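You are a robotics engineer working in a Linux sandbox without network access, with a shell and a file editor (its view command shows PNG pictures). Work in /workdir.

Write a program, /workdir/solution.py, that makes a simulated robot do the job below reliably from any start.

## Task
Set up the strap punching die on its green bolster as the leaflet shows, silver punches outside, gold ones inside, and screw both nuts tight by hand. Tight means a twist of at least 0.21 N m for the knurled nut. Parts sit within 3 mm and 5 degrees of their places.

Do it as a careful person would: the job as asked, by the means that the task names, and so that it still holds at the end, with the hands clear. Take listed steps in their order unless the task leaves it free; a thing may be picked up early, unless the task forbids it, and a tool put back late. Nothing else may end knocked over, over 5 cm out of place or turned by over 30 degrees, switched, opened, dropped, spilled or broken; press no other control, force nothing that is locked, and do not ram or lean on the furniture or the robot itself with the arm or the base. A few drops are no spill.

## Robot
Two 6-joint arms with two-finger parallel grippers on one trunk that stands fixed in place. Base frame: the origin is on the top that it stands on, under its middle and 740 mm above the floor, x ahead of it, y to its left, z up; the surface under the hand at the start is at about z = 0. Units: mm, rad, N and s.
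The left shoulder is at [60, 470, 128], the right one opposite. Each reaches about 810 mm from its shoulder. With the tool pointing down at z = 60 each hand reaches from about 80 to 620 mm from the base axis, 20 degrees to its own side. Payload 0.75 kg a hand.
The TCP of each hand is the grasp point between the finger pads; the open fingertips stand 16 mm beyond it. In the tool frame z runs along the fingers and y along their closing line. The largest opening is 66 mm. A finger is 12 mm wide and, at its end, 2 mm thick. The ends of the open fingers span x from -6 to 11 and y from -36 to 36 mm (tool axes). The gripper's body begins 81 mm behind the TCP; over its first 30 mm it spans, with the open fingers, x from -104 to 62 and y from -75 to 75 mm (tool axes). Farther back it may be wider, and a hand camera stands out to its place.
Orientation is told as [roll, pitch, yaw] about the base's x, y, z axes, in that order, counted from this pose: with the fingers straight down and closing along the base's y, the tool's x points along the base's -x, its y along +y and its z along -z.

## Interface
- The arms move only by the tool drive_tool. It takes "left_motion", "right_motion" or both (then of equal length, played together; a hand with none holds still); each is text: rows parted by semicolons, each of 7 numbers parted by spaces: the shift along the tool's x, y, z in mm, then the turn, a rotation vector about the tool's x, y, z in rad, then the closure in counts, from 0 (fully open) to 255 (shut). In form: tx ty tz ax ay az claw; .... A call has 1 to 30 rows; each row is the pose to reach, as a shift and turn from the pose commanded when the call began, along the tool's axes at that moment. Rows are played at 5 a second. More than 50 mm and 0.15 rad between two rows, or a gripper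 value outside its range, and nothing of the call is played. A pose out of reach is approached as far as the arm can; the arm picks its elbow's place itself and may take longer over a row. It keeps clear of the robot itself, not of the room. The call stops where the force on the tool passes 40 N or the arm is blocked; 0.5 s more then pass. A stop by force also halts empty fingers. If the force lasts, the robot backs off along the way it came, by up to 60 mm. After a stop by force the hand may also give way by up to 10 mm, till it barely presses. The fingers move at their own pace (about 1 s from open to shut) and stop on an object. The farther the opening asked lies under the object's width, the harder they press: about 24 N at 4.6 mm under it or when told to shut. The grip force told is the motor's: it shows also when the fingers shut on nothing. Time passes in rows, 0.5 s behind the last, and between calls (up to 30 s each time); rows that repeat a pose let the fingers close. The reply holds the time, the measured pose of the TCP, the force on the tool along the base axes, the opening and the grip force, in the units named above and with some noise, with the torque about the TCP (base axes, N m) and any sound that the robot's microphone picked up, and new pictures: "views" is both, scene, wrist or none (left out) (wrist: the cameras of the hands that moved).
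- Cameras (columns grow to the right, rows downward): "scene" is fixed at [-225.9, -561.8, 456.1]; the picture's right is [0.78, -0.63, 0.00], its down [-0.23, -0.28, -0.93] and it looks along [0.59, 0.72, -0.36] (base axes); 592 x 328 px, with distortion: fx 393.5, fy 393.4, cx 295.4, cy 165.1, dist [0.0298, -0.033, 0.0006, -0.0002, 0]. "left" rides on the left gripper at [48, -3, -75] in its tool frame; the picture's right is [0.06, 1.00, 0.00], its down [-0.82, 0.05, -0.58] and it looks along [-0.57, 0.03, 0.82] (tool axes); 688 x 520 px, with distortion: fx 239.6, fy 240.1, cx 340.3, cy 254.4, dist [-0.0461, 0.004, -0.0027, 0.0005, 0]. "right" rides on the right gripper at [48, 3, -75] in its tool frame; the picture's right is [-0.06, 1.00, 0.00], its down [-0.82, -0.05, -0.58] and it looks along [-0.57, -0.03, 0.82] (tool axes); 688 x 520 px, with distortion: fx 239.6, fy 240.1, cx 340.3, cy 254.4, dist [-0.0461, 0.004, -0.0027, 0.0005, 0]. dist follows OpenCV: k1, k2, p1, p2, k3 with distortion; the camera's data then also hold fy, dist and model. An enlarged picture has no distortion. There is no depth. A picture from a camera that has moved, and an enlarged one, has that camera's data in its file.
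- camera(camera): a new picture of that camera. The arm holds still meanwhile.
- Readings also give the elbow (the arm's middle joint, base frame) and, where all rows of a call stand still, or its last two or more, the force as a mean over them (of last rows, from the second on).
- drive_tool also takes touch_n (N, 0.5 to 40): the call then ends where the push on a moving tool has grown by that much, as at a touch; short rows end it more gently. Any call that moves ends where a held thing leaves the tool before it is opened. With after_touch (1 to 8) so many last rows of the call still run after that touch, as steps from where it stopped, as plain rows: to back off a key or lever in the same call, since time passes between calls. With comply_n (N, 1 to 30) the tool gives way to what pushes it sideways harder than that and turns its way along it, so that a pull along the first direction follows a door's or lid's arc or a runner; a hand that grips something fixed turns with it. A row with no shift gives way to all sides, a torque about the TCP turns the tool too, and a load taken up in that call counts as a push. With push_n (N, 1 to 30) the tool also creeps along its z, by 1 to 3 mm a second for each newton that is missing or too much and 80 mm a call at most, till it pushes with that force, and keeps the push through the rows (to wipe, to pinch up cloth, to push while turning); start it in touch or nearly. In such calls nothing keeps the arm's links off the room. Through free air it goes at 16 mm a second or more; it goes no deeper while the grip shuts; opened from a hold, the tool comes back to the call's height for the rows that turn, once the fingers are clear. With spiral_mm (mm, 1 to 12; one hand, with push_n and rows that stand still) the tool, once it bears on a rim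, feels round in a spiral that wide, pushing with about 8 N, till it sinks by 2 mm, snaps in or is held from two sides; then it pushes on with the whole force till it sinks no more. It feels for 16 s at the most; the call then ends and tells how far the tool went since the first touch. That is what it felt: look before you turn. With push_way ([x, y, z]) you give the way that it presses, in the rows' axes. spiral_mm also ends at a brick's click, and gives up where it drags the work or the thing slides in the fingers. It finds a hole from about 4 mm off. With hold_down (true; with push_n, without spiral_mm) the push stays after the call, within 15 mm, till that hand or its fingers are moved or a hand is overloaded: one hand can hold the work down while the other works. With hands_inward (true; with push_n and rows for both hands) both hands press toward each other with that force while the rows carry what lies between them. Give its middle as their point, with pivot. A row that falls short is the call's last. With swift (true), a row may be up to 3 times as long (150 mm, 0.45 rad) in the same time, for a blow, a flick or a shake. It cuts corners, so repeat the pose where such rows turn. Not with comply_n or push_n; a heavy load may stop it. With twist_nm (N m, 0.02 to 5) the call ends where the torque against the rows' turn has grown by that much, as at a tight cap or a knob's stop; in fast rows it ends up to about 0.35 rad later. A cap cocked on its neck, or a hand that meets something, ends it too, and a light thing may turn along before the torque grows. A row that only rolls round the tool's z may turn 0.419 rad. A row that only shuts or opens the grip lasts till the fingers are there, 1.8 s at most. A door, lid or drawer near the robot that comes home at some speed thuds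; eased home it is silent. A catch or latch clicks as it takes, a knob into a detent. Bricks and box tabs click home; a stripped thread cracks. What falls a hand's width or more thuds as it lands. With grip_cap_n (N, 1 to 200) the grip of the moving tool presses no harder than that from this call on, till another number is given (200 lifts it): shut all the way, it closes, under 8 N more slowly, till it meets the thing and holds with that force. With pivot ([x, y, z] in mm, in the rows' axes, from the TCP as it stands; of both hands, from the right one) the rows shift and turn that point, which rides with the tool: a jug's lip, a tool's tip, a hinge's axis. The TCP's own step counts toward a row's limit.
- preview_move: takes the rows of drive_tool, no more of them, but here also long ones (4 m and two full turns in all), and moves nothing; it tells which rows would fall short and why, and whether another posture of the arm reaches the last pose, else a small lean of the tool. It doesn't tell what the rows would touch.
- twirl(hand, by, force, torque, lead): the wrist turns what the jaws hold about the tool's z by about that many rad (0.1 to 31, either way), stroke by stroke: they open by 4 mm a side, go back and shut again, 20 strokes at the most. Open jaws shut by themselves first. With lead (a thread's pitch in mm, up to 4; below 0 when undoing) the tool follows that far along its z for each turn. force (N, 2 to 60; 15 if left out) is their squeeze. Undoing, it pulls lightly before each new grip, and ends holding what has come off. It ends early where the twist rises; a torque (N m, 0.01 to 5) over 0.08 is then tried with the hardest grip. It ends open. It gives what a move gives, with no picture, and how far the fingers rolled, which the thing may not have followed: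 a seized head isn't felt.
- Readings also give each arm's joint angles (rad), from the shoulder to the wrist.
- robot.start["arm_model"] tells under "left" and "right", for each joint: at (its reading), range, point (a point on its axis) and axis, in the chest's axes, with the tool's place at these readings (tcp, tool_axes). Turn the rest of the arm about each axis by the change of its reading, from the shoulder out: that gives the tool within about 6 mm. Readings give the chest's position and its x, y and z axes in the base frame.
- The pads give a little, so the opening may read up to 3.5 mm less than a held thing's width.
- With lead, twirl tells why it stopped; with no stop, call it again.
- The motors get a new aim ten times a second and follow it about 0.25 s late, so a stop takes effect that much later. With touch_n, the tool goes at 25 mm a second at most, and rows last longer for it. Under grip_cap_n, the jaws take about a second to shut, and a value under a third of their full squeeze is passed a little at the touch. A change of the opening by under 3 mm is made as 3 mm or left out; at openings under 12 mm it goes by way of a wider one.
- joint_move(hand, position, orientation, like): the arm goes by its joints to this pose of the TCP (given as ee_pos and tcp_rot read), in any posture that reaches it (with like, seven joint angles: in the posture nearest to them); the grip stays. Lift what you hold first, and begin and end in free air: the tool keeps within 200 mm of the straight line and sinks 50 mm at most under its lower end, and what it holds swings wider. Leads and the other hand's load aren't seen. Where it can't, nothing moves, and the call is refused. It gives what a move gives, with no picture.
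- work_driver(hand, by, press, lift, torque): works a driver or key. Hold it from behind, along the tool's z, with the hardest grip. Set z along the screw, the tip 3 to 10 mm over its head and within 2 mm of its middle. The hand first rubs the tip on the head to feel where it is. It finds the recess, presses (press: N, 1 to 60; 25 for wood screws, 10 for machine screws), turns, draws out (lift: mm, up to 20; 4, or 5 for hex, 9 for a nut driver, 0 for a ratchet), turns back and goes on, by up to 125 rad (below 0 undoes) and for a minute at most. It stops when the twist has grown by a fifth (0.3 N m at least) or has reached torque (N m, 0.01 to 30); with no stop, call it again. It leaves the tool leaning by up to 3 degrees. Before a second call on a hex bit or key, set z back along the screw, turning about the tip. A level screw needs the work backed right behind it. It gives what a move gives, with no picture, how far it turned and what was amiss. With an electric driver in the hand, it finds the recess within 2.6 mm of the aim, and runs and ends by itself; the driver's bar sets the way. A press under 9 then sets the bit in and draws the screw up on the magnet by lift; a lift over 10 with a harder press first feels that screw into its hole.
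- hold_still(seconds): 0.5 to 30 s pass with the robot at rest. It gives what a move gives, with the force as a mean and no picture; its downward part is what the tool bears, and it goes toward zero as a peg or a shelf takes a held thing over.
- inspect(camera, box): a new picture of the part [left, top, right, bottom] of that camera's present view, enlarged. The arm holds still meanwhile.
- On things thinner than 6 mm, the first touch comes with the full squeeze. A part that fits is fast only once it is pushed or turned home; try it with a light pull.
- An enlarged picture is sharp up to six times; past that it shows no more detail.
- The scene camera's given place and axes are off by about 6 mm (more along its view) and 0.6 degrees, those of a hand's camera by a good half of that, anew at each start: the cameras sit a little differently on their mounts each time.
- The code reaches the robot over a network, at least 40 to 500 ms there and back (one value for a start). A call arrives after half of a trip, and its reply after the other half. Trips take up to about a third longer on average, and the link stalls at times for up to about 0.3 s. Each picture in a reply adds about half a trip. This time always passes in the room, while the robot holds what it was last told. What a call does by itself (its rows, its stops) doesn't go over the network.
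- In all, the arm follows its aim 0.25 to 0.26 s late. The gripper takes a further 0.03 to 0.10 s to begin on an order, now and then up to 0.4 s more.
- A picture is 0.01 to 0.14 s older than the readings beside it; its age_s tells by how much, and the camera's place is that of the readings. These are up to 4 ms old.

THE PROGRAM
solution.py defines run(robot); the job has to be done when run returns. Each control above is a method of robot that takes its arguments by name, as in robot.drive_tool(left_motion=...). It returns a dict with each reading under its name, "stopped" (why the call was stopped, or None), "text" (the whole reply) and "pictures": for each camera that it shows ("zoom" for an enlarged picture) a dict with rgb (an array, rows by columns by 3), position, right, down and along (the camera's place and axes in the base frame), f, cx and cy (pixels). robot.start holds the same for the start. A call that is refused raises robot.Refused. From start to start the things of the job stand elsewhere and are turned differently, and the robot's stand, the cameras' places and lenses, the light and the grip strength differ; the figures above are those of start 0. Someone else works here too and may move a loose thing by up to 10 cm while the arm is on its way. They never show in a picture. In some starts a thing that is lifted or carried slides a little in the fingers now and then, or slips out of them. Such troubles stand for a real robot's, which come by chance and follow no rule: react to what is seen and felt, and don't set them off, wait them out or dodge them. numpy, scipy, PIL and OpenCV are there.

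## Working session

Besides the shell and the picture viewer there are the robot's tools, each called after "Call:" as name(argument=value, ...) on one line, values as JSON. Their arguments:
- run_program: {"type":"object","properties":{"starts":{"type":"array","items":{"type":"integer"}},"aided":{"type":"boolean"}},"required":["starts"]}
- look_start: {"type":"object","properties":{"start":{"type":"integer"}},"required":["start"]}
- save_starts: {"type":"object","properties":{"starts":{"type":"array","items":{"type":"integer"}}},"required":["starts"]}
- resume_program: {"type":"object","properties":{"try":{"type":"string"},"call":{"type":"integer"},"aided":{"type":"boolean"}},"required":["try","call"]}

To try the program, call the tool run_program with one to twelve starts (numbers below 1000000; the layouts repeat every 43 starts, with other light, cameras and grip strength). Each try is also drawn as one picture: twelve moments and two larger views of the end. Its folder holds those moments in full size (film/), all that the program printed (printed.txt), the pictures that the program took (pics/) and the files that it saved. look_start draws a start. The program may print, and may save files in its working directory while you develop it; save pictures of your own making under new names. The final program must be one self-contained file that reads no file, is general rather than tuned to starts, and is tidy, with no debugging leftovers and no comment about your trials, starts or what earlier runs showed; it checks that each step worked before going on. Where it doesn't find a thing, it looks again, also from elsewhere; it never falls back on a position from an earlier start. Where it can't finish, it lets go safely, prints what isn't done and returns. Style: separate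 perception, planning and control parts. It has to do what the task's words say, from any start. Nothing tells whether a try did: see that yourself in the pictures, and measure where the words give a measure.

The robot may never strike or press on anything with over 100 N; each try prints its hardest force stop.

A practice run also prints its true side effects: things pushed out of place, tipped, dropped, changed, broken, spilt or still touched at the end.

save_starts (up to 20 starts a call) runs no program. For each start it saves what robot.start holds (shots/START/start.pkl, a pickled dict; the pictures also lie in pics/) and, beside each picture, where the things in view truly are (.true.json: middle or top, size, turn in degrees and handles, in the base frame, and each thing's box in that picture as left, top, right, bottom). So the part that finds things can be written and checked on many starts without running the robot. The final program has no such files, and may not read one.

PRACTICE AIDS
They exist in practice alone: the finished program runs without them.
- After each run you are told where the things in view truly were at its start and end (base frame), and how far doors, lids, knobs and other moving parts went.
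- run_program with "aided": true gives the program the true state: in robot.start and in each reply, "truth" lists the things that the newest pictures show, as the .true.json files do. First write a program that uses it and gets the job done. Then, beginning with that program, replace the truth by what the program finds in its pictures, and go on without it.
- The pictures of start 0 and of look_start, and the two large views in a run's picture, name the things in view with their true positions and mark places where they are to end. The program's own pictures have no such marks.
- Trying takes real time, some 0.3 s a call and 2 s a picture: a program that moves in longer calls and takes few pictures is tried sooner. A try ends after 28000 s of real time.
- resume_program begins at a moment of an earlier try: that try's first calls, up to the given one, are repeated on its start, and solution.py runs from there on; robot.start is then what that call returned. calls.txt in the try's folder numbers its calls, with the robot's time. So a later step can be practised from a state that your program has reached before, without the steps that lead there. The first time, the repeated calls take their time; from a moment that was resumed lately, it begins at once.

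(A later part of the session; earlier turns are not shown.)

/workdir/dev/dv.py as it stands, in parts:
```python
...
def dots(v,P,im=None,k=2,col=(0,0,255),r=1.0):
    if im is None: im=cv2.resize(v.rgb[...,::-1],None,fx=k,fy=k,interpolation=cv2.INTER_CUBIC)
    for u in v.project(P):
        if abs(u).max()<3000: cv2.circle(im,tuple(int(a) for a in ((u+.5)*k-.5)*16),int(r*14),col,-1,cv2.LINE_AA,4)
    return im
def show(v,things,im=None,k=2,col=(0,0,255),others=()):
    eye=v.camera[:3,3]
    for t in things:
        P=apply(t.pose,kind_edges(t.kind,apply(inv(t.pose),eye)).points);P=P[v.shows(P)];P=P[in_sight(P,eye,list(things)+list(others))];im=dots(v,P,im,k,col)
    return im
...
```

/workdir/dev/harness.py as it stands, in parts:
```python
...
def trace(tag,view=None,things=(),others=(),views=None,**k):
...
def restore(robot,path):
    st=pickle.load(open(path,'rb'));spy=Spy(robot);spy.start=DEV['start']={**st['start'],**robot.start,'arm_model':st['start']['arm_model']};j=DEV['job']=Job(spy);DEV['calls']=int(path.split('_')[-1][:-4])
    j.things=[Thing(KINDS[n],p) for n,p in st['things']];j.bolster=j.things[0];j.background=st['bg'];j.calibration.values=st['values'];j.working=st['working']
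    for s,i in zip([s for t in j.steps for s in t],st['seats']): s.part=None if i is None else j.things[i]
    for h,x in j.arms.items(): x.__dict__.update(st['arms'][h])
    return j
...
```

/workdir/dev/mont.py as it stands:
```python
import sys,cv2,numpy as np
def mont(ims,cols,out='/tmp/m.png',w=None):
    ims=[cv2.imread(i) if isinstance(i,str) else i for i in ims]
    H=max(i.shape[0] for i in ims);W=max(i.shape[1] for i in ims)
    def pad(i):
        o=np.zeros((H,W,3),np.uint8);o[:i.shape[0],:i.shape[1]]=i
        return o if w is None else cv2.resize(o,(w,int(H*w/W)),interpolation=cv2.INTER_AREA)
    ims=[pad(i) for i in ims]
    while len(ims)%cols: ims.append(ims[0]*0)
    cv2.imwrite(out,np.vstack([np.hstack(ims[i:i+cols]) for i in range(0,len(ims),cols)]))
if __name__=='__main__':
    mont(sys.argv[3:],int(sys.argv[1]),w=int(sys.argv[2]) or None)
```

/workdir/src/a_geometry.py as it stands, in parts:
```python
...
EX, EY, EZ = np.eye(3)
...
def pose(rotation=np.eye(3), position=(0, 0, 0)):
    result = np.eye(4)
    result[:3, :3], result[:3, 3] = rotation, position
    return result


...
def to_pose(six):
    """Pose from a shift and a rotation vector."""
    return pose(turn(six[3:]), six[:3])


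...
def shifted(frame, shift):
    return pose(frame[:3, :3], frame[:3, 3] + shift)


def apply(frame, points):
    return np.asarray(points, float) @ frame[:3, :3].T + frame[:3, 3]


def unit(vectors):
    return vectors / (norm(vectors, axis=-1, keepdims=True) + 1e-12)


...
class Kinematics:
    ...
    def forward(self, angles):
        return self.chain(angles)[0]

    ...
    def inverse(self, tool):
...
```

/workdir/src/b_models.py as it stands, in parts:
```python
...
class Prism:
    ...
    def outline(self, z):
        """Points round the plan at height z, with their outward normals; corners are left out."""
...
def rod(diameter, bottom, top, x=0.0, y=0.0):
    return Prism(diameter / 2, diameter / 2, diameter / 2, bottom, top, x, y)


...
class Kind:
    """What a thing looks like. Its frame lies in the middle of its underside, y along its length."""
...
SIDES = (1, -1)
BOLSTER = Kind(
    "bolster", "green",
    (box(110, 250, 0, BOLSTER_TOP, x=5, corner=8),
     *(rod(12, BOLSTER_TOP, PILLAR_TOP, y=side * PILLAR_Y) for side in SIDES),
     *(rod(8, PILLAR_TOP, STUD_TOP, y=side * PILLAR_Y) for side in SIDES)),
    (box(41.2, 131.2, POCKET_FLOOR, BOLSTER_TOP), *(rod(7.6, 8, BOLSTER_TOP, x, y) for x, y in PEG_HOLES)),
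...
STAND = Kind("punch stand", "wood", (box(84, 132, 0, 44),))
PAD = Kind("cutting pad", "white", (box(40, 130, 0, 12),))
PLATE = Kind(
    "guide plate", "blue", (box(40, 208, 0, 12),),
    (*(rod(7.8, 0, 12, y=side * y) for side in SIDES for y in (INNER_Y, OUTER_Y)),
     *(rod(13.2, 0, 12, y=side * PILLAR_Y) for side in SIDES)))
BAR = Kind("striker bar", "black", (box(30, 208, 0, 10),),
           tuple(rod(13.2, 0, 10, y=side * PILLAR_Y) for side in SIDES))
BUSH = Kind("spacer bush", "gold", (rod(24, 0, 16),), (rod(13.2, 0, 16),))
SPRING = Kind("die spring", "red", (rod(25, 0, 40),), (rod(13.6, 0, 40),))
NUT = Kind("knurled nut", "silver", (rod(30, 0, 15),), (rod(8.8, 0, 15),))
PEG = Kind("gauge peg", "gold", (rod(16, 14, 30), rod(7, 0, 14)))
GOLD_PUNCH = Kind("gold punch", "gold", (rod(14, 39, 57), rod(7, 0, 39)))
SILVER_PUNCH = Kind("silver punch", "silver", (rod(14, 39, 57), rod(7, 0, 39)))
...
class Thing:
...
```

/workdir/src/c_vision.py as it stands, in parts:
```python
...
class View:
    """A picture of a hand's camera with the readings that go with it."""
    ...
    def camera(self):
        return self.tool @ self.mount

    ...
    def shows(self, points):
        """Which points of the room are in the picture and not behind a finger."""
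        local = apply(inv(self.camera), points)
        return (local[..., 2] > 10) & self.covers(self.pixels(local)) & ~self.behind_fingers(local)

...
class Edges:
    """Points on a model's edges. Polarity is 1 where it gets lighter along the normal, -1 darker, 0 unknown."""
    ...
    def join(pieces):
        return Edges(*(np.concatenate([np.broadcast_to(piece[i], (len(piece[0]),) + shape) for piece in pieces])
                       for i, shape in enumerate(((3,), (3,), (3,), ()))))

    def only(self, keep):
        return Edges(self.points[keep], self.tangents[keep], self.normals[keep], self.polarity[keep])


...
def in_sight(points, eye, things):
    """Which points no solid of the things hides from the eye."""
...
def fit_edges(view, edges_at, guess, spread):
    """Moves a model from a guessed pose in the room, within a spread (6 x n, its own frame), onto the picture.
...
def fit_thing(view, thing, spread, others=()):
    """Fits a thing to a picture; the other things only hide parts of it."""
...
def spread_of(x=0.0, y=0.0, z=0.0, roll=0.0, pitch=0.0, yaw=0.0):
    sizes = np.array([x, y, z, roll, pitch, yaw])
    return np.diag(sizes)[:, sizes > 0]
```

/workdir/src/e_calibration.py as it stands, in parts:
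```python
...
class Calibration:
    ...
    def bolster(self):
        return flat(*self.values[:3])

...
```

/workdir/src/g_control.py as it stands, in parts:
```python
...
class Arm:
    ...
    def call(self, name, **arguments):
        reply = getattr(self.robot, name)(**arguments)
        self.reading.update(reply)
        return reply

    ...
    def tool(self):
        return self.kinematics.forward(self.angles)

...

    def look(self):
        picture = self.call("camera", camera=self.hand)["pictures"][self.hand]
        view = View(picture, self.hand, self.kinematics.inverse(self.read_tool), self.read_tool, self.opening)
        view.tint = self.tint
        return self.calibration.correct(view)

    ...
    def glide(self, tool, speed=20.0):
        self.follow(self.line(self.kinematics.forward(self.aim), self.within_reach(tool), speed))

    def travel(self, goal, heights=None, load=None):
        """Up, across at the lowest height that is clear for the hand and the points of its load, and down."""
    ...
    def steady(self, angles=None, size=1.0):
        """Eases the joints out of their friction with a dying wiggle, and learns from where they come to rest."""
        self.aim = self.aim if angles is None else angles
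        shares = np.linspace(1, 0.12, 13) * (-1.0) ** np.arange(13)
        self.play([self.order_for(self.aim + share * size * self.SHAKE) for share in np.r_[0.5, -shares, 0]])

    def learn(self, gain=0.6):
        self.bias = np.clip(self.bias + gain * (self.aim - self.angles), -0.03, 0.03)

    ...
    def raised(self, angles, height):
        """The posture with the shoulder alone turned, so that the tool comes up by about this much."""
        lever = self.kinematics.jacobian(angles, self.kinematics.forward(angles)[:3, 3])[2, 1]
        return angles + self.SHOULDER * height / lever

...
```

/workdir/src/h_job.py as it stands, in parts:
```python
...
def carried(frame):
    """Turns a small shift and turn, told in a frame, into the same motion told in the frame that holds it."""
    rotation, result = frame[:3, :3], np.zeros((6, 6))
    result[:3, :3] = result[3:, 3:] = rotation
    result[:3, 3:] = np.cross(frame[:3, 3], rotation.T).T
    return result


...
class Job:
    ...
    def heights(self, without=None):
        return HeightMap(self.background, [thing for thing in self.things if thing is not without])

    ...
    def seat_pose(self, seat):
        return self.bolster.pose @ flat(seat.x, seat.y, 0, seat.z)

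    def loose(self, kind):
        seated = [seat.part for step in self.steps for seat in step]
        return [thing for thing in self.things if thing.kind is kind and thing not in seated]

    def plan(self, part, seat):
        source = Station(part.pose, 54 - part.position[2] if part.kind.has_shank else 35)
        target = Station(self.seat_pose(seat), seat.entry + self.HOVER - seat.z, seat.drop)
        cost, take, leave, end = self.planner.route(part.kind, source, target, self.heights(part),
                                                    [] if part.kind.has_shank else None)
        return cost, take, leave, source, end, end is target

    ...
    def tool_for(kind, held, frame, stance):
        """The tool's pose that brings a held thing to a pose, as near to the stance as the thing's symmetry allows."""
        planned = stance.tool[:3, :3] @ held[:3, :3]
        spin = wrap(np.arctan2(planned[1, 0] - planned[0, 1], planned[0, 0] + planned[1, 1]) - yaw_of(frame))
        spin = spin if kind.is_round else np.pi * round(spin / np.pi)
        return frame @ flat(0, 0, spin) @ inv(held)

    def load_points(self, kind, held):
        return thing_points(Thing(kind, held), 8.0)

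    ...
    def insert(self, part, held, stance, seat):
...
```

```bash
cd /workdir/runs/008_start2; python3 - <<'E'
import cv2,sys
sys.path.insert(0,'/workdir/dev')
from mont import mont
ims=[cv2.imread(f)[300:800,400:1000] for f in ['dbg_187_hand.jpg','dbg_194_hand.jpg','dbg_197_dip.jpg','dbg_198_hand.jpg','dbg_210_hand.jpg','dbg_249_dip.jpg']]
mont(ims,3)
E
sed -n '184,200p' trace.txt | cut -c1-170
```

```text
184 c286 t670 pick support=0.65 moved=[-0.33  0.23  0.  ]
185 c289 t677 down miss=[0.5  0.16 0.27]
186 c290 t679 grip opening=12.50 miss=[ 0.71  0.11 -0.93]
187 c292 t681 hand support=0.81 change=[-0.17 -0.41  1.2  -0.33 -0.48 -0.  ]
188 c296 t693 hand support=0.60 change=[ 2.16  0.33 -3.97 -0.14  7.06  0.  ]
189 c296 t693 seat support=0.89 off=[-0.15  0.68  0.78]
190 c296 t693 line error=9.56 miss=[-5.65 -7.71  0.24 -5.56  4.65 -0.01] dq=[ 1.48 -0.89  4.65 -0.44 -3.58  1.23]
191 c298 t698 hand support=0.81 change=[ 0.11 -0.37 -0.05 -0.19  0.69 -0.01]
192 c298 t698 seat support=0.87 off=[0.08 0.49 0.51]
193 c298 t698 line error=1.31 miss=[-0.5   1.22  0.04 -0.34  0.76  0.08] dq=[-1.63 13.49  5.07 -2.7  -2.92 -0.26]
194 c300 t702 hand support=0.89 change=[ 0.34  0.22 -0.44  0.11 -0.46  0.  ]
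195 c300 t702 seat support=0.86 off=[-0.15  0.2   0.36]
196 c300 t702 line error=0.30 miss=[-0.3  -0.02  0.06  0.4  -0.46  0.04] dq=[  0.44  -3.17 -10.26  -1.31   8.17   1.93]
197 c302 t705 dip depth=-1.46 force=[-6.4, -12.3, 3.6]
198 c305 t710 hand support=0.80 change=[-0.45 -0.17  0.54 -0.49  2.26  0.03]
199 c305 t710 seat support=0.89 off=[-0.1   0.38  0.59]
200 c305 t710 line error=1.17 miss=[-0.86 -0.79  0.07 -1.17  1.23  0.07] dq=[-0.02 -1.59 -6.26 -0.36  6.22  1.29]
```

View /tmp/m.png

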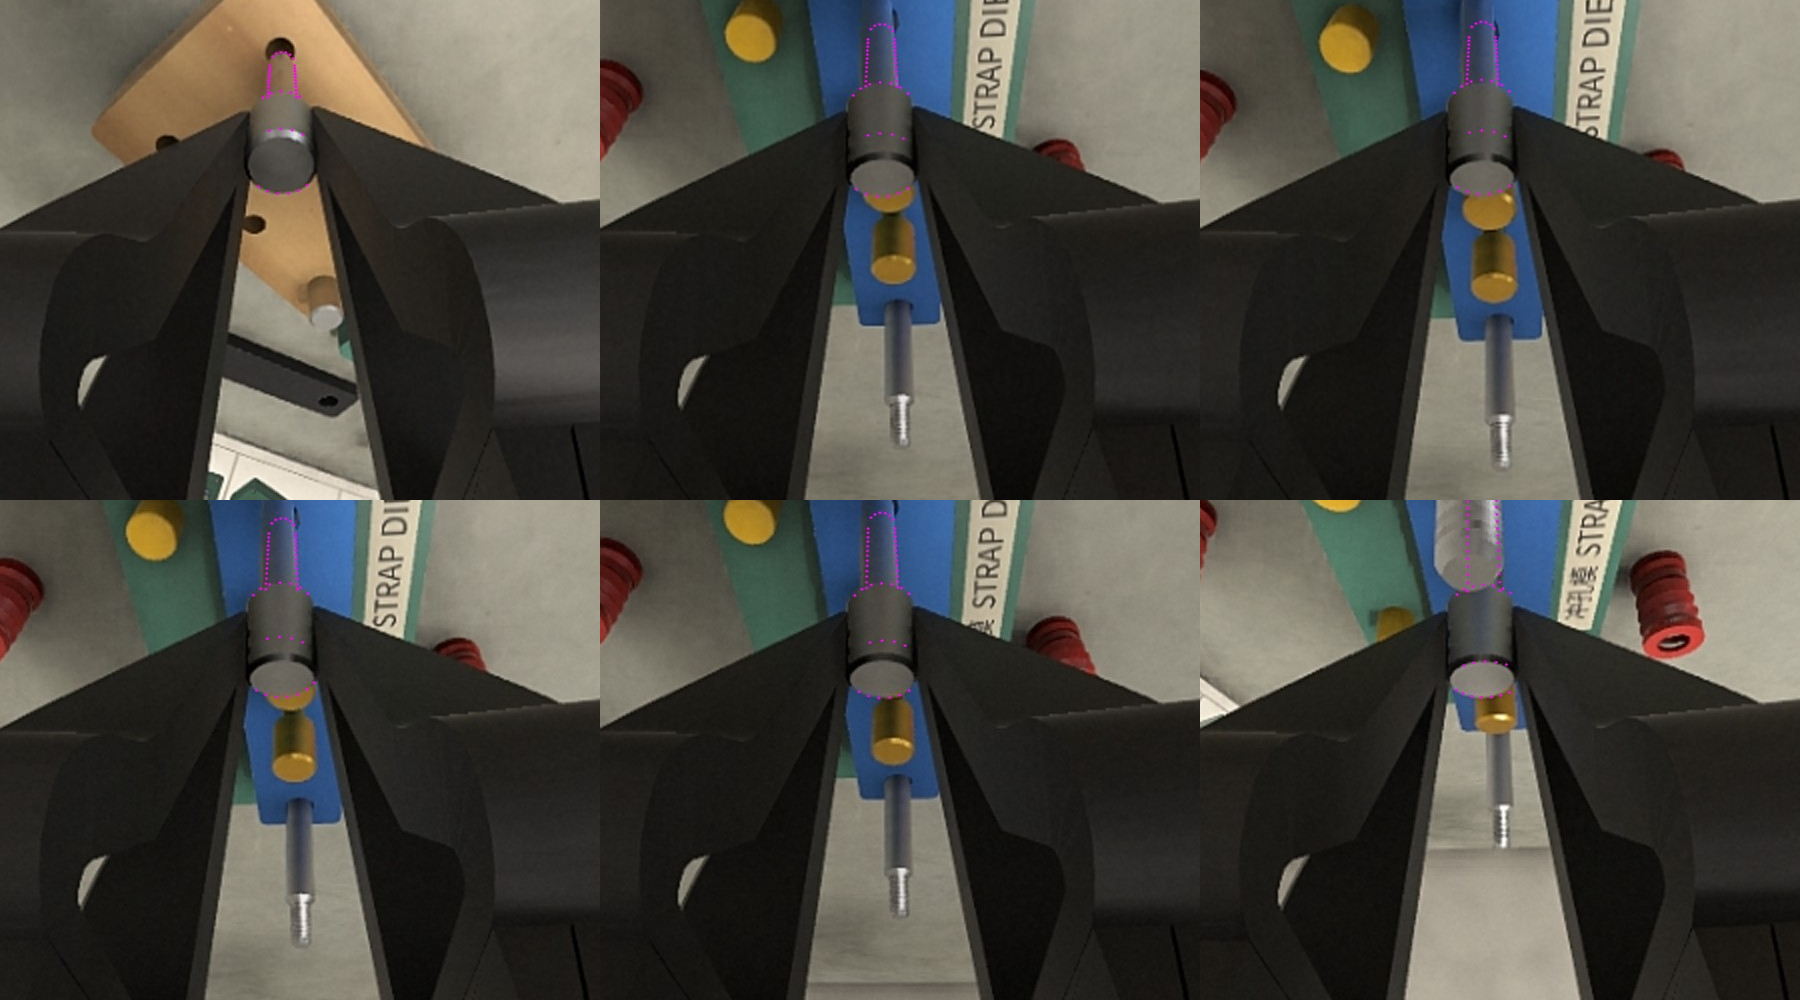

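```bash
cd /workdir; cat >> dev/dv.py <<'E'
KINDS={k.name:k for k in(BOLSTER,STAND,PAD,PLATE,BAR,BUSH,SPRING,NUT,PEG,GOLD_PUNCH,SILVER_PUNCH)}
def ldbg(p):
    d=pickle.load(open(p,'rb'))
    def mv(x): v=View.__new__(View);v.__dict__.update(x);return v
    T=lambda l:[Thing(KINDS[n],q) for n,q in l]
    if 'views' in d: return [mv(x) for x in d['views']],T(d['all']),d
    return mv(d['view']),T(d['things']),T(d['others']),T(d['all']),d['k']
E
cat > dev/u1.py <<'E'
exec(open('/workdir/dev/dv.py').read())
ims=[]
for n in ['164','187','188','191','194','198']:
    fs=glob.glob('runs/008_start2/dbg_%s_hand.pkl'%n)
    if not fs: continue
    v,ts,o,al,k=ldbg(fs[0]);t=ts[0]
    held=inv(v.tool)@t.pose
    best=[]
    for p in np.radians(np.arange(-40,41,5)):
        h=pose(position=(3,0,9))@to_pose([0,0,0,0,p,0])@pose(position=(-3,0,-9))@held
        sp=carried(inv(h)@pose(position=(3,0,9)))@spread_of(2.5,.7,2.0,.015,.04,.012)
        f=fit_thing(v,Thing(t.kind,v.tool@h),sp);hh=inv(v.tool)@f.pose
        best.append((f.support,f.found,np.degrees(np.arctan2(-hh[0,2],-hh[2,2])),apply(hh,(0,0,48)),f.pose))
    best.sort(key=lambda b:-b[0]);print(n,[(round(b[0],2),b[1],round(b[2],1),b[3]) for b in best[:4]])
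    ims.append(show(v,[Thing(t.kind,best[0][4])],k=3,col=(255,0,255))[300:820,830:1230])
mont(ims,5)
E
python3 dev/u1.py; grep -n -A12 '== 29[345] ' runs/008_start2/replies.txt | cut -c1-200 | head -50; sed -n '160,183p' runs/008_start2/trace.txt | grep -E 'hand|plan' | cut -c1-150
```

```text
164 [(np.float64(0.76), np.int64(37), np.float64(9.7), array([ 1.3 , -0.55, 12.55])), (np.float64(0.76), np.int64(37), np.float64(10.1), array([ 1.23, -0.52, 12.72])), (np.float64(0.7), np.int64(38), np.float64(20.1), array([ 0.11, -0.65, 14.73])), (np.float64(0.69), np.int64(37), np.float64(19.7), array([ 0.45, -0.65, 14.2 ]))]
187 [(np.float64(0.84), np.int64(37), np.float64(-0.5), array([ 3.36, -0.31, 10.78])), (np.float64(0.82), np.int64(36), np.float64(-0.4), array([ 3.31, -0.31, 10.87])), (np.float64(0.79), np.int64(37), np.float64(5.8), array([ 1.41, -0.47, 14.16])), (np.float64(0.77), np.int64(36), np.float64(5.9), array([ 1.36, -0.49, 14.28]))]
188 [(np.float64(0.73), np.int64(40), np.float64(21.9), array([ 3.84, -0.38,  9.94])), (np.float64(0.7), np.int64(37), np.float64(20.3), array([ 6.37, -0.09,  2.17])), (np.float64(0.67), np.int64(8), np.float64(-34.0), array([ 6.03,  0.19, 10.36])), (np.float64(0.67), np.int64(8), np.float64(-29.0), array([ 6.5 ,  0.19, 11.04]))]
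191 [(np.float64(0.88), np.int64(15), np.float64(-14.4), array([ 9.12,  0.19, 10.25])), (np.float64(0.8), np.int64(37), np.float64(7.4), array([ 5.88, -0.34,  6.49])), (np.float64(0.76), np.int64(35), np.float64(4.2), array([ 6.7 , -0.31,  5.  ])), (np.float64(0.7), np.int64(38), np.float64(21.9), array([ 3.83, -0.55,  9.92]))]
194 [(np.float64(0.89), np.int64(42), np.float64(6.7), array([ 6.37, -0.02,  5.9 ])), (np.float64(0.79), np.int64(42), np.float64(19.4), array([ 7.66, -0.19, -0.56])), (np.float64(0.7), np.int64(30), np.float64(2.0), array([ 7.13, -0.14,  4.33])), (np.float64(0.68), np.int64(36), np.float64(20.1), array([ 6.93, -0.16,  1.14]))]
198 [(np.float64(0.83), np.int64(10), np.float64(-31.5), array([ 6.21, -0.05, 10.59])), (np.float64(0.83), np.int64(10), np.float64(-21.3), array([ 7.58, -0.04, 11.17])), (np.float64(0.82), np.int64(41), np.float64(9.0), array([ 5.61, -0.3 ,  6.63])), (np.float64(0.8), np.int64(37), np.float64(5.4), array([ 6.71, -0.19,  4.74]))]
4490:== 293 drive_tool {'right_motion': '..', 'views': 'none'}
4491-clock: 685.7
4492-left_ee_pos: [257.9, 441.7, 263.8]
4493-left_tcp_rot: [-0.002, -0.012, 0.049]
4494-left_force: [0.4, -0.2, -0.2]
4495-left_wrist_torque: [0.0, 0.0, -0.01]
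4496-left_grip_width: 65.5
4497-left_finger_force: 0.1
4498-left_joint angles: [0.143, -0.525, 0.0, 1.941, -0.002, 1.714, 0.192]
4499-left_elbow: [-38.0, 484.1, 418.1]
4500-right_ee_pos: [317.1, -5.7, 118.3]
4501-right_tcp_rot: [-0.075, 0.042, 1.571]
4502-right_force: [1.4, 3.1, 3.4]
--
4511:== 294 drive_tool {'right_motion': '..', 'views': 'none'}
4512-clock: 689.5
4513-left_ee_pos: [257.9, 441.7, 263.8]
4514-left_tcp_rot: [-0.002, -0.012, 0.049]
4515-left_force: [0.6, -0.7, 0.5]
4516-left_wrist_torque: [0.03, -0.01, -0.05]
4517-left_grip_width: 65.5
4518-left_finger_force: 0.0
4519-left_joint angles: [0.143, -0.525, 0.0, 1.941, -0.002, 1.714, 0.192]
4520-left_elbow: [-38.0, 484.1, 418.1]
4521-right_ee_pos: [317.6, -5.7, 118.6]
4522-right_tcp_rot: [-0.072, 0.039, 1.565]
4523-right_force: [-3.4, -4.4, -1.6]
--
4532:== 295 drive_tool {'right_motion': '..', 'views': 'none'}
4533-clock: 693.4
4534-left_ee_pos: [257.9, 441.7, 263.8]
4535-left_tcp_rot: [-0.002, -0.012, 0.049]
4536-left_force: [0.3, 0.8, 0.4]
4537-left_wrist_torque: [0.01, -0.03, 0.0]
4538-left_grip_width: 65.5
4539-left_finger_force: 0.0
4540-left_joint angles: [0.143, -0.525, 0.0, 1.941, -0.002, 1.714, 0.192]
4541-left_elbow: [-38.0, 484.1, 418.1]
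4542-right_ee_pos: [318.3, -5.2, 118.5]
4543-right_tcp_rot: [-0.072, 0.04, 1.564]
4544-right_force: [-4.6, -10.4, -2.5]
163 c265 t626 hand support=0.80 change=[-1.36 -0.39  0.67  0.57 -1.28 -0.07]
164 c269 t638 hand support=0.76 change=[ 0.4   0.02  2.45  0.09 -0.59 -0.01]
167 c271 t642 hand support=0.74 change=[-1.79  0.01  1.73 -0.72  6.13  0.08]
170 c273 t647 hand support=0.62 change=[ 0.52 -0.03 -0.8  -0.27  3.34  0.05]
173 c275 t651 hand support=0.54 change=[-0.82  0.05  1.31 -0.37 -2.8   0.08]
176 c277 t655 hand support=0.64 change=[ 0.29  0.07 -0.39  0.35  1.96 -0.08]
183 c284 t665 plan kind=silver punch y=-48.00 cost=0.09 final=True how=('right', np.float64(0.79), np.float64(1.57), np.float64(0.0))
```

View /tmp/m.png

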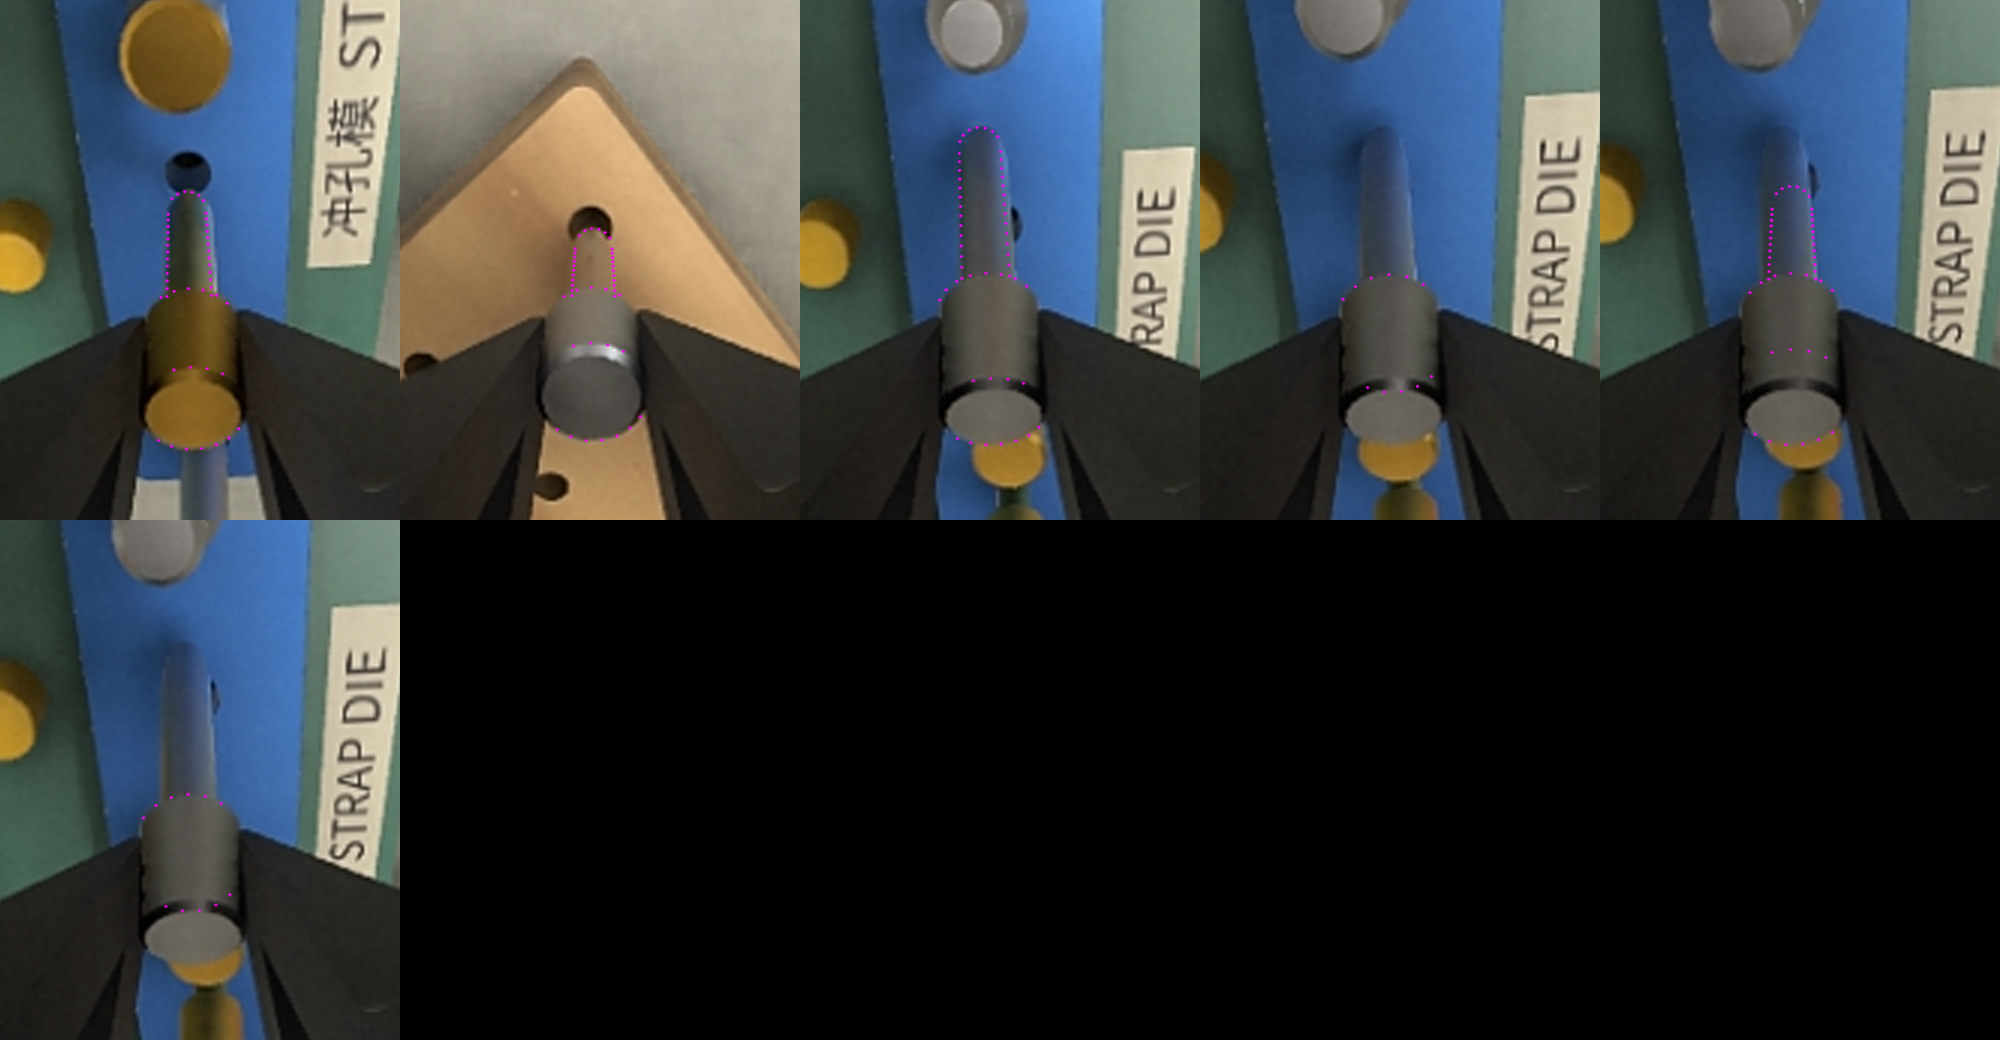

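```bash
cd /workdir; python3 - <<'E'
import re
p='src/g_control.py';s=open(p).read()
s=s.replace('''    def look(self):
        picture = self.call("camera", camera=self.hand)["pictures"][self.hand]
''','''    def look(self, box=None):
        if box is None:
            picture = self.call("camera", camera=self.hand)["pictures"][self.hand]
        else:
            picture = self.call("inspect", camera=self.hand, box=[int(edge) for edge in box])["pictures"]["zoom"]
''')
open(p,'w').write(s)
E
cat > dev/e4.py <<'E'
def run(robot):
    j=restore(robot,'/workdir/runs/008_start2/state_284.pkl')
    seat=j.steps[5][1];part=min(j.loose(SILVER_PUNCH),key=lambda p:j.plan(p,seat)[0])
    cost,take,leave,source,end,final=j.plan(part,seat)
    held=j.take(part,take,source);arm=j.arms[take.hand];kind=part.kind
    def z(tag,box=(260,100,432,280)):
        v=arm.look(box);trace(tag,view=v,things=[Thing(kind,v.tool@held)],z=(v.tool@held)[2,3],size=v.rgb.shape,f=v.focal,c=v.centre)
    z('z0');z('z0b',(200,60,488,290))
    frame=j.seat_pose(seat)
    entry=j.tool_for(kind,held,shifted(frame,EZ*(seat.entry-seat.z)),leave)
    hover=arm.raised(arm.kinematics.inverse(entry),j.HOVER)
    arm.travel(shifted(arm.kinematics.forward(hover),EZ*40),j.heights(part),j.load_points(kind,held));z('z1')
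    arm.glide(arm.kinematics.forward(hover),30);z('z2')
    arm.steady();z('z3');arm.learn();arm.steady();z('z4')
E
python3 dev/build.py dev/harness.py dev/e4.py; cat dev/build.py; ls runs/008_start2/state*; grep -n "^28[345]" runs/008_start2/calls.txt | cut -c1-100; head -3 runs/008_start2/calls.txt | cut -c1-200
```

```text
import sys,glob
# usage: build.py [-u letters] extra files...
a=sys.argv[1:];use=None
if a and a[0]=='-u': use=a[1];a=a[2:]
fs=[f for f in sorted(glob.glob('/workdir/src/*.py')) if use is None or f.split('/')[-1][0] in use]
open('/workdir/solution.py','w').write('\n\n'.join(open(f).read() for f in fs+a))
runs/008_start2/state_107.pkl
runs/008_start2/state_164.pkl
runs/008_start2/state_186.pkl
runs/008_start2/state_211.pkl
runs/008_start2/state_235.pkl
runs/008_start2/state_256.pkl
runs/008_start2/state_284.pkl
runs/008_start2/state_49.pkl
runs/008_start2/state_76.pkl
283:283 664.9 s drive_tool
284:284 665.2 s camera
285:285 669.5 s drive_tool
1 0.9 s joint_move
2 5.2 s drive_tool
3 6.2 s joint_move
```

Call:
resume_program(try="008_start2", call=284)

```text
start 2: the program ran to its end; ended at 697 s after 18 calls; force stops 0; side effects: pd punch3 is still touched; picture: runs/009_start2/film.png
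truly, at the start (base frame, mm): cutting pad middle [119.0, 119.0, 6.0], turned 106.0 degrees; guide plate middle [432.0, 261.0, 6.0], turned 97.0 degrees; striker bar middle [437.0, -124.0, 5.0], turned -82.0 degrees; wide hole punch middle [329.0, -141.0, 34.0], turned -98.0 degrees; fine hole punch middle [323.0, -184.0, 34.0], turned -98.0 degrees; fine hole punch middle [280.0, -134.0, 34.0], turned -98.0 degrees; wide hole punch middle [267.0, -221.0, 34.0], turned -98.0 degrees; gauge peg middle [274.0, -177.0, 45.0], turned -98.0 degrees; spacer bush middle [207.0, 38.0, 8.0], turned -163.0 degrees; die spring middle [239.0, 83.0, 20.0], turned 87.0 degrees; gauge peg middle [317.0, -228.0, 45.0], turned -98.0 degrees; spacer bush middle [400.0, 412.0, 8.0], turned -150.0 degrees; die spring middle [433.0, 32.0, 20.0], turned -59.0 degrees; knurled nut middle [47.0, -96.0, 8.0], turned -19.0 degrees; knurled nut middle [294.0, -307.0, 8.0], turned 28.0 degrees; punch stand middle [298.0, -181.0, 22.0], turned -98.0 degrees
truly, at the end (base frame, mm): cutting pad middle [315.0, 40.0, 24.0], turned 90.0 degrees; guide plate middle [315.0, 40.0, 44.0], turned 90.0 degrees; striker bar middle [437.0, -124.0, 5.0], turned -82.0 degrees; wide hole punch middle [329.0, -141.0, 34.0], turned -98.0 degrees; fine hole punch middle [314.0, 23.0, 59.0], turned -85.0 degrees; fine hole punch middle [314.0, 55.0, 59.0], turned -49.0 degrees; wide hole punch middle [314.0, -19.0, 91.0], turned -51.0 degrees; gauge peg middle [357.0, 80.0, 23.0], turned 172.0 degrees; spacer bush middle [315.0, -48.0, 30.0], turned -146.0 degrees; die spring middle [239.0, 83.0, 20.0], turned 87.0 degrees; gauge peg middle [357.0, 0.0, 23.0], turned 142.0 degrees; spacer bush middle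 [315.0, 128.0, 30.0], turned 146.0 degrees; die spring middle [433.0, 32.0, 20.0], turned -59.0 degrees; knurled nut middle [47.0, -96.0, 8.0], turned -19.0 degrees; knurled nut middle [294.0, -307.0, 8.0], turned 28.0 degrees; punch stand middle [298.0, -181.0, 22.0], turned -98.0 degrees
```

```bash
cd /workdir/runs/009_start2; cat trace.txt | cut -c1-170; python3 - <<'E'
import cv2,sys,glob,pickle
sys.path.insert(0,'/workdir/dev')
from mont import mont
ims=[pickle.load(open(f,'rb'))['view']['rgb'][...,::-1] for f in sorted(glob.glob('dbg_*_z*.pkl'))]
mont(ims,3)
E
```

```text
1 c286 t669 pick support=0.76 moved=[-0.49  0.15  0.  ]
2 c289 t677 down miss=[ 0.2  -0.11 -0.38]
3 c290 t679 grip opening=12.50 miss=[ 0.22 -0.14 -0.98]
4 c292 t681 hand support=0.64 change=[-1.17 -0.24  1.64 -0.57 -0.57 -0.  ]
5 c293 t681 z0 z=54.07 size=(516, 688, 3) f=[675.7 675.7] c=[327.6 443. ]
6 c294 t681 z0b z=54.07 size=(516, 688, 3) f=[519.1 519.1] c=[335.8 436.8]
7 c296 t686 z1 z=102.08 size=(516, 688, 3) f=[675.7 675.7] c=[327.6 443. ]
8 c298 t688 z2 z=62.98 size=(516, 688, 3) f=[675.7 675.7] c=[327.6 443. ]
9 c300 t692 z3 z=61.87 size=(516, 688, 3) f=[675.7 675.7] c=[327.6 443. ]
10 c302 t697 z4 z=58.10 size=(516, 688, 3) f=[675.7 675.7] c=[327.6 443. ]
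```

View /tmp/m.png

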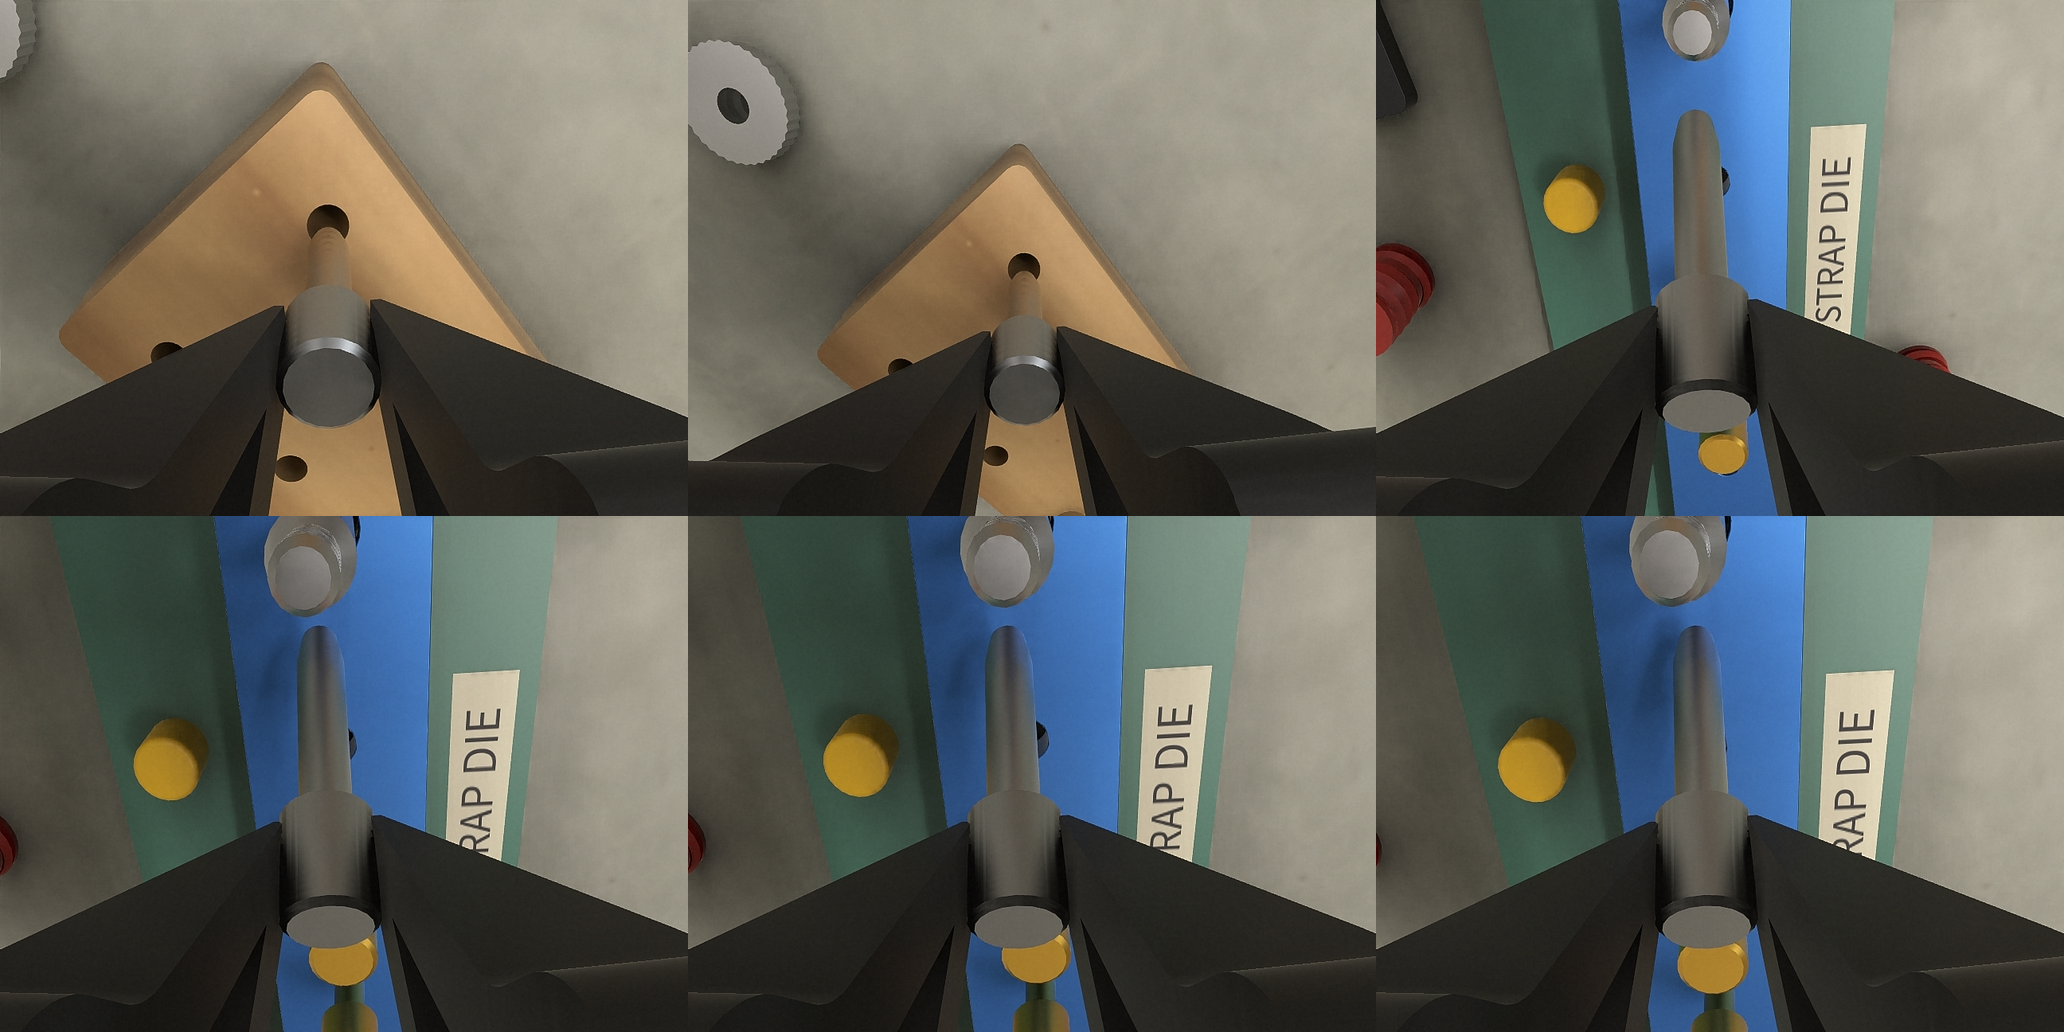

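```bash
cd /workdir; grep -A16 -E '== 29[5] ' runs/009_start2/replies.txt | grep -v left_ | cut -c1-200; grep -E "^(29[3-6]|[5-9]|1[0-2]) " runs/009_start2/calls.txt; cat > dev/u2.py <<'E'
exec(open('/workdir/dev/dv.py').read())
exec(open('/workdir/dev/harness.py').read().split('def run(robot)')[0])
def trace(*a,**k): pass
class R:
    Refused=Exception
    start={}
j=restore(R(),'/workdir/runs/008_start2/state_284.pkl')
v,ts,o,al,k=ldbg('runs/009_start2/dbg_005_z0.pkl');held=inv(v.tool)@ts[0].pose
seat=j.steps[5][1];part=min(j.loose(SILVER_PUNCH),key=lambda p:j.plan(p,seat)[0])
cost,take,leave,source,end,final=j.plan(part,seat);arm=j.arms['right'];kind=part.kind
arm.aim=arm.kinematics.inverse(v.tool)
entry=j.tool_for(kind,held,shifted(j.seat_pose(seat),EZ*20),leave)
hover=arm.raised(arm.kinematics.inverse(entry),9)
arm.follow=lambda path:[print((arm.kinematics.forward(a)@held)[:3,3]) for a in path]
arm.travel(shifted(arm.kinematics.forward(hover),EZ*40),j.heights(part),j.load_points(kind,held))
print(apply(j.bolster.pose,(0,-88,114.5)))
E
python3 dev/u2.py
```

```text
== 295 drive_tool {'right_motion': '..', 'views': 'none'}
clock: 686.4
right_ee_pos: [317.0, -8.5, 160.3]
right_tcp_rot: [-0.084, 0.04, 1.557]
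right_force: [-9.3, -17.7, -6.9]
right_wrist_torque: [0.19, -0.18, 0.05]
right_grip_width: 12.5
right_finger_force: 28.8
right_joint angles: [1.098, 0.649, 0.0, 0.827, -0.093, 1.665, -0.471]
5 14.8 s drive_tool
6 15.2 s camera
7 18.4 s drive_tool
8 18.7 s camera
9 21.0 s drive_tool
10 21.4 s camera
11 25.0 s drive_tool
12 25.3 s camera
293 682.1 s inspect
294 682.5 s inspect
295 686.4 s drive_tool
296 686.7 s inspect
[ 267.59 -218.05   65.71]
[ 267.59 -218.05   87.34]
[ 267.59 -218.05   98.98]
[ 270.2  -212.7   100.63]
[ 277.04 -198.    104.72]
[ 286.33 -176.05  109.68]
[ 296.23 -149.1   113.92]
[ 305.12 -119.55  116.21]
[311.84 -89.88 115.97]
[315.91 -62.39 113.32]
[317.52 -38.99 109.01]
[317.43 -21.1  104.26]
[316.68  -9.71 100.48]
[316.27  -5.68  98.98]
[315.69 -46.78 114.5 ]
```

```bash
cd /workdir; cat > dev/u3.py <<'E'
exec(open('/workdir/dev/dv.py').read())
ims=[]
K=Kind('p','silver',(rod(14,39,57.2),rod(12.4,57.2,58),rod(7,6,39),rod(4.6,0,6)))
def edges(eye):
    pcs=[]
    def rim(d,z,face):
        p,n=rod(d,0,1).outline(z);k=face(np.sum(unit(eye-p)*n,1));pcs.append((p[k],np.cross(EZ,n[k]),n[k],0))
    rim(12.4,58,lambda c:c>-9);rim(14,57.2,lambda c:c>0);rim(14,39,lambda c:c>0.1);rim(4.6,0,lambda c:c>0.25)
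    for r,a,b in((7,40,56),(3.5,7,37)):
        for s in SIDES:
            an=np.arctan2(eye[1],eye[0])+s*np.arccos(r/norm(eye[:2]));n=np.array([np.cos(an),np.sin(an),0]);pcs.append((n*r+np.linspace(a,b,14)[:,None]*EZ,EZ,n,0))
    return Edges.join(pcs)
for n,p in(('005_z0',0),('007_z1',27),('010_z4',27)):
    v,ts,o,al,k=ldbg('runs/009_start2/dbg_%s.pkl'%n);held=inv(v.tool)@ts[0].pose
    h=pose(position=(3,0,9))@to_pose([0,0,0,0,np.radians(p),0])@pose(position=(-3,0,-9))@held
    def at(fr):
        eye=v.camera[:3,3];e=edges(apply(inv(fr),eye));e=e.only(v.shows(apply(fr,e.points)));return e.only(in_sight(apply(fr,e.points),eye,[Thing(K,fr)]))
    P=v.tool@h
    for s in(1,.3):
        h=inv(v.tool)@P;f=fit_edges(v,at,P,s*carried(inv(h)@pose(position=(3,0,9)))@spread_of(1.5,.7,1.5,.015,.06,.012));P=f.pose
    hh=inv(v.tool)@P;print(f.support,f.found,np.degrees(np.arctan2(-hh[0,2],-hh[2,2])),apply(hh,(0,0,48)),np.sqrt(np.diag(inv(f.information[:5,:5]))))
    ims.append(dots(v,apply(P,at(P).points),k=3,col=(255,0,255))[300:1320,780:1200])
mont(ims,3)
E
python3 dev/u3.py
```

```text
0.4878048780487805 20 -0.5949457369423915 [ 1.96 -0.33  9.84] [0.1  0.11 0.33 0.   0.  ]
0.543859649122807 31 27.948929810845367 [3.21 0.23 9.44] [0.12 0.16 0.21 0.   0.  ]
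0.6101694915254238 36 27.930474634476152 [ 3.08 -0.4   9.05] [0.13 0.15 0.22 0.   0.  ]
```

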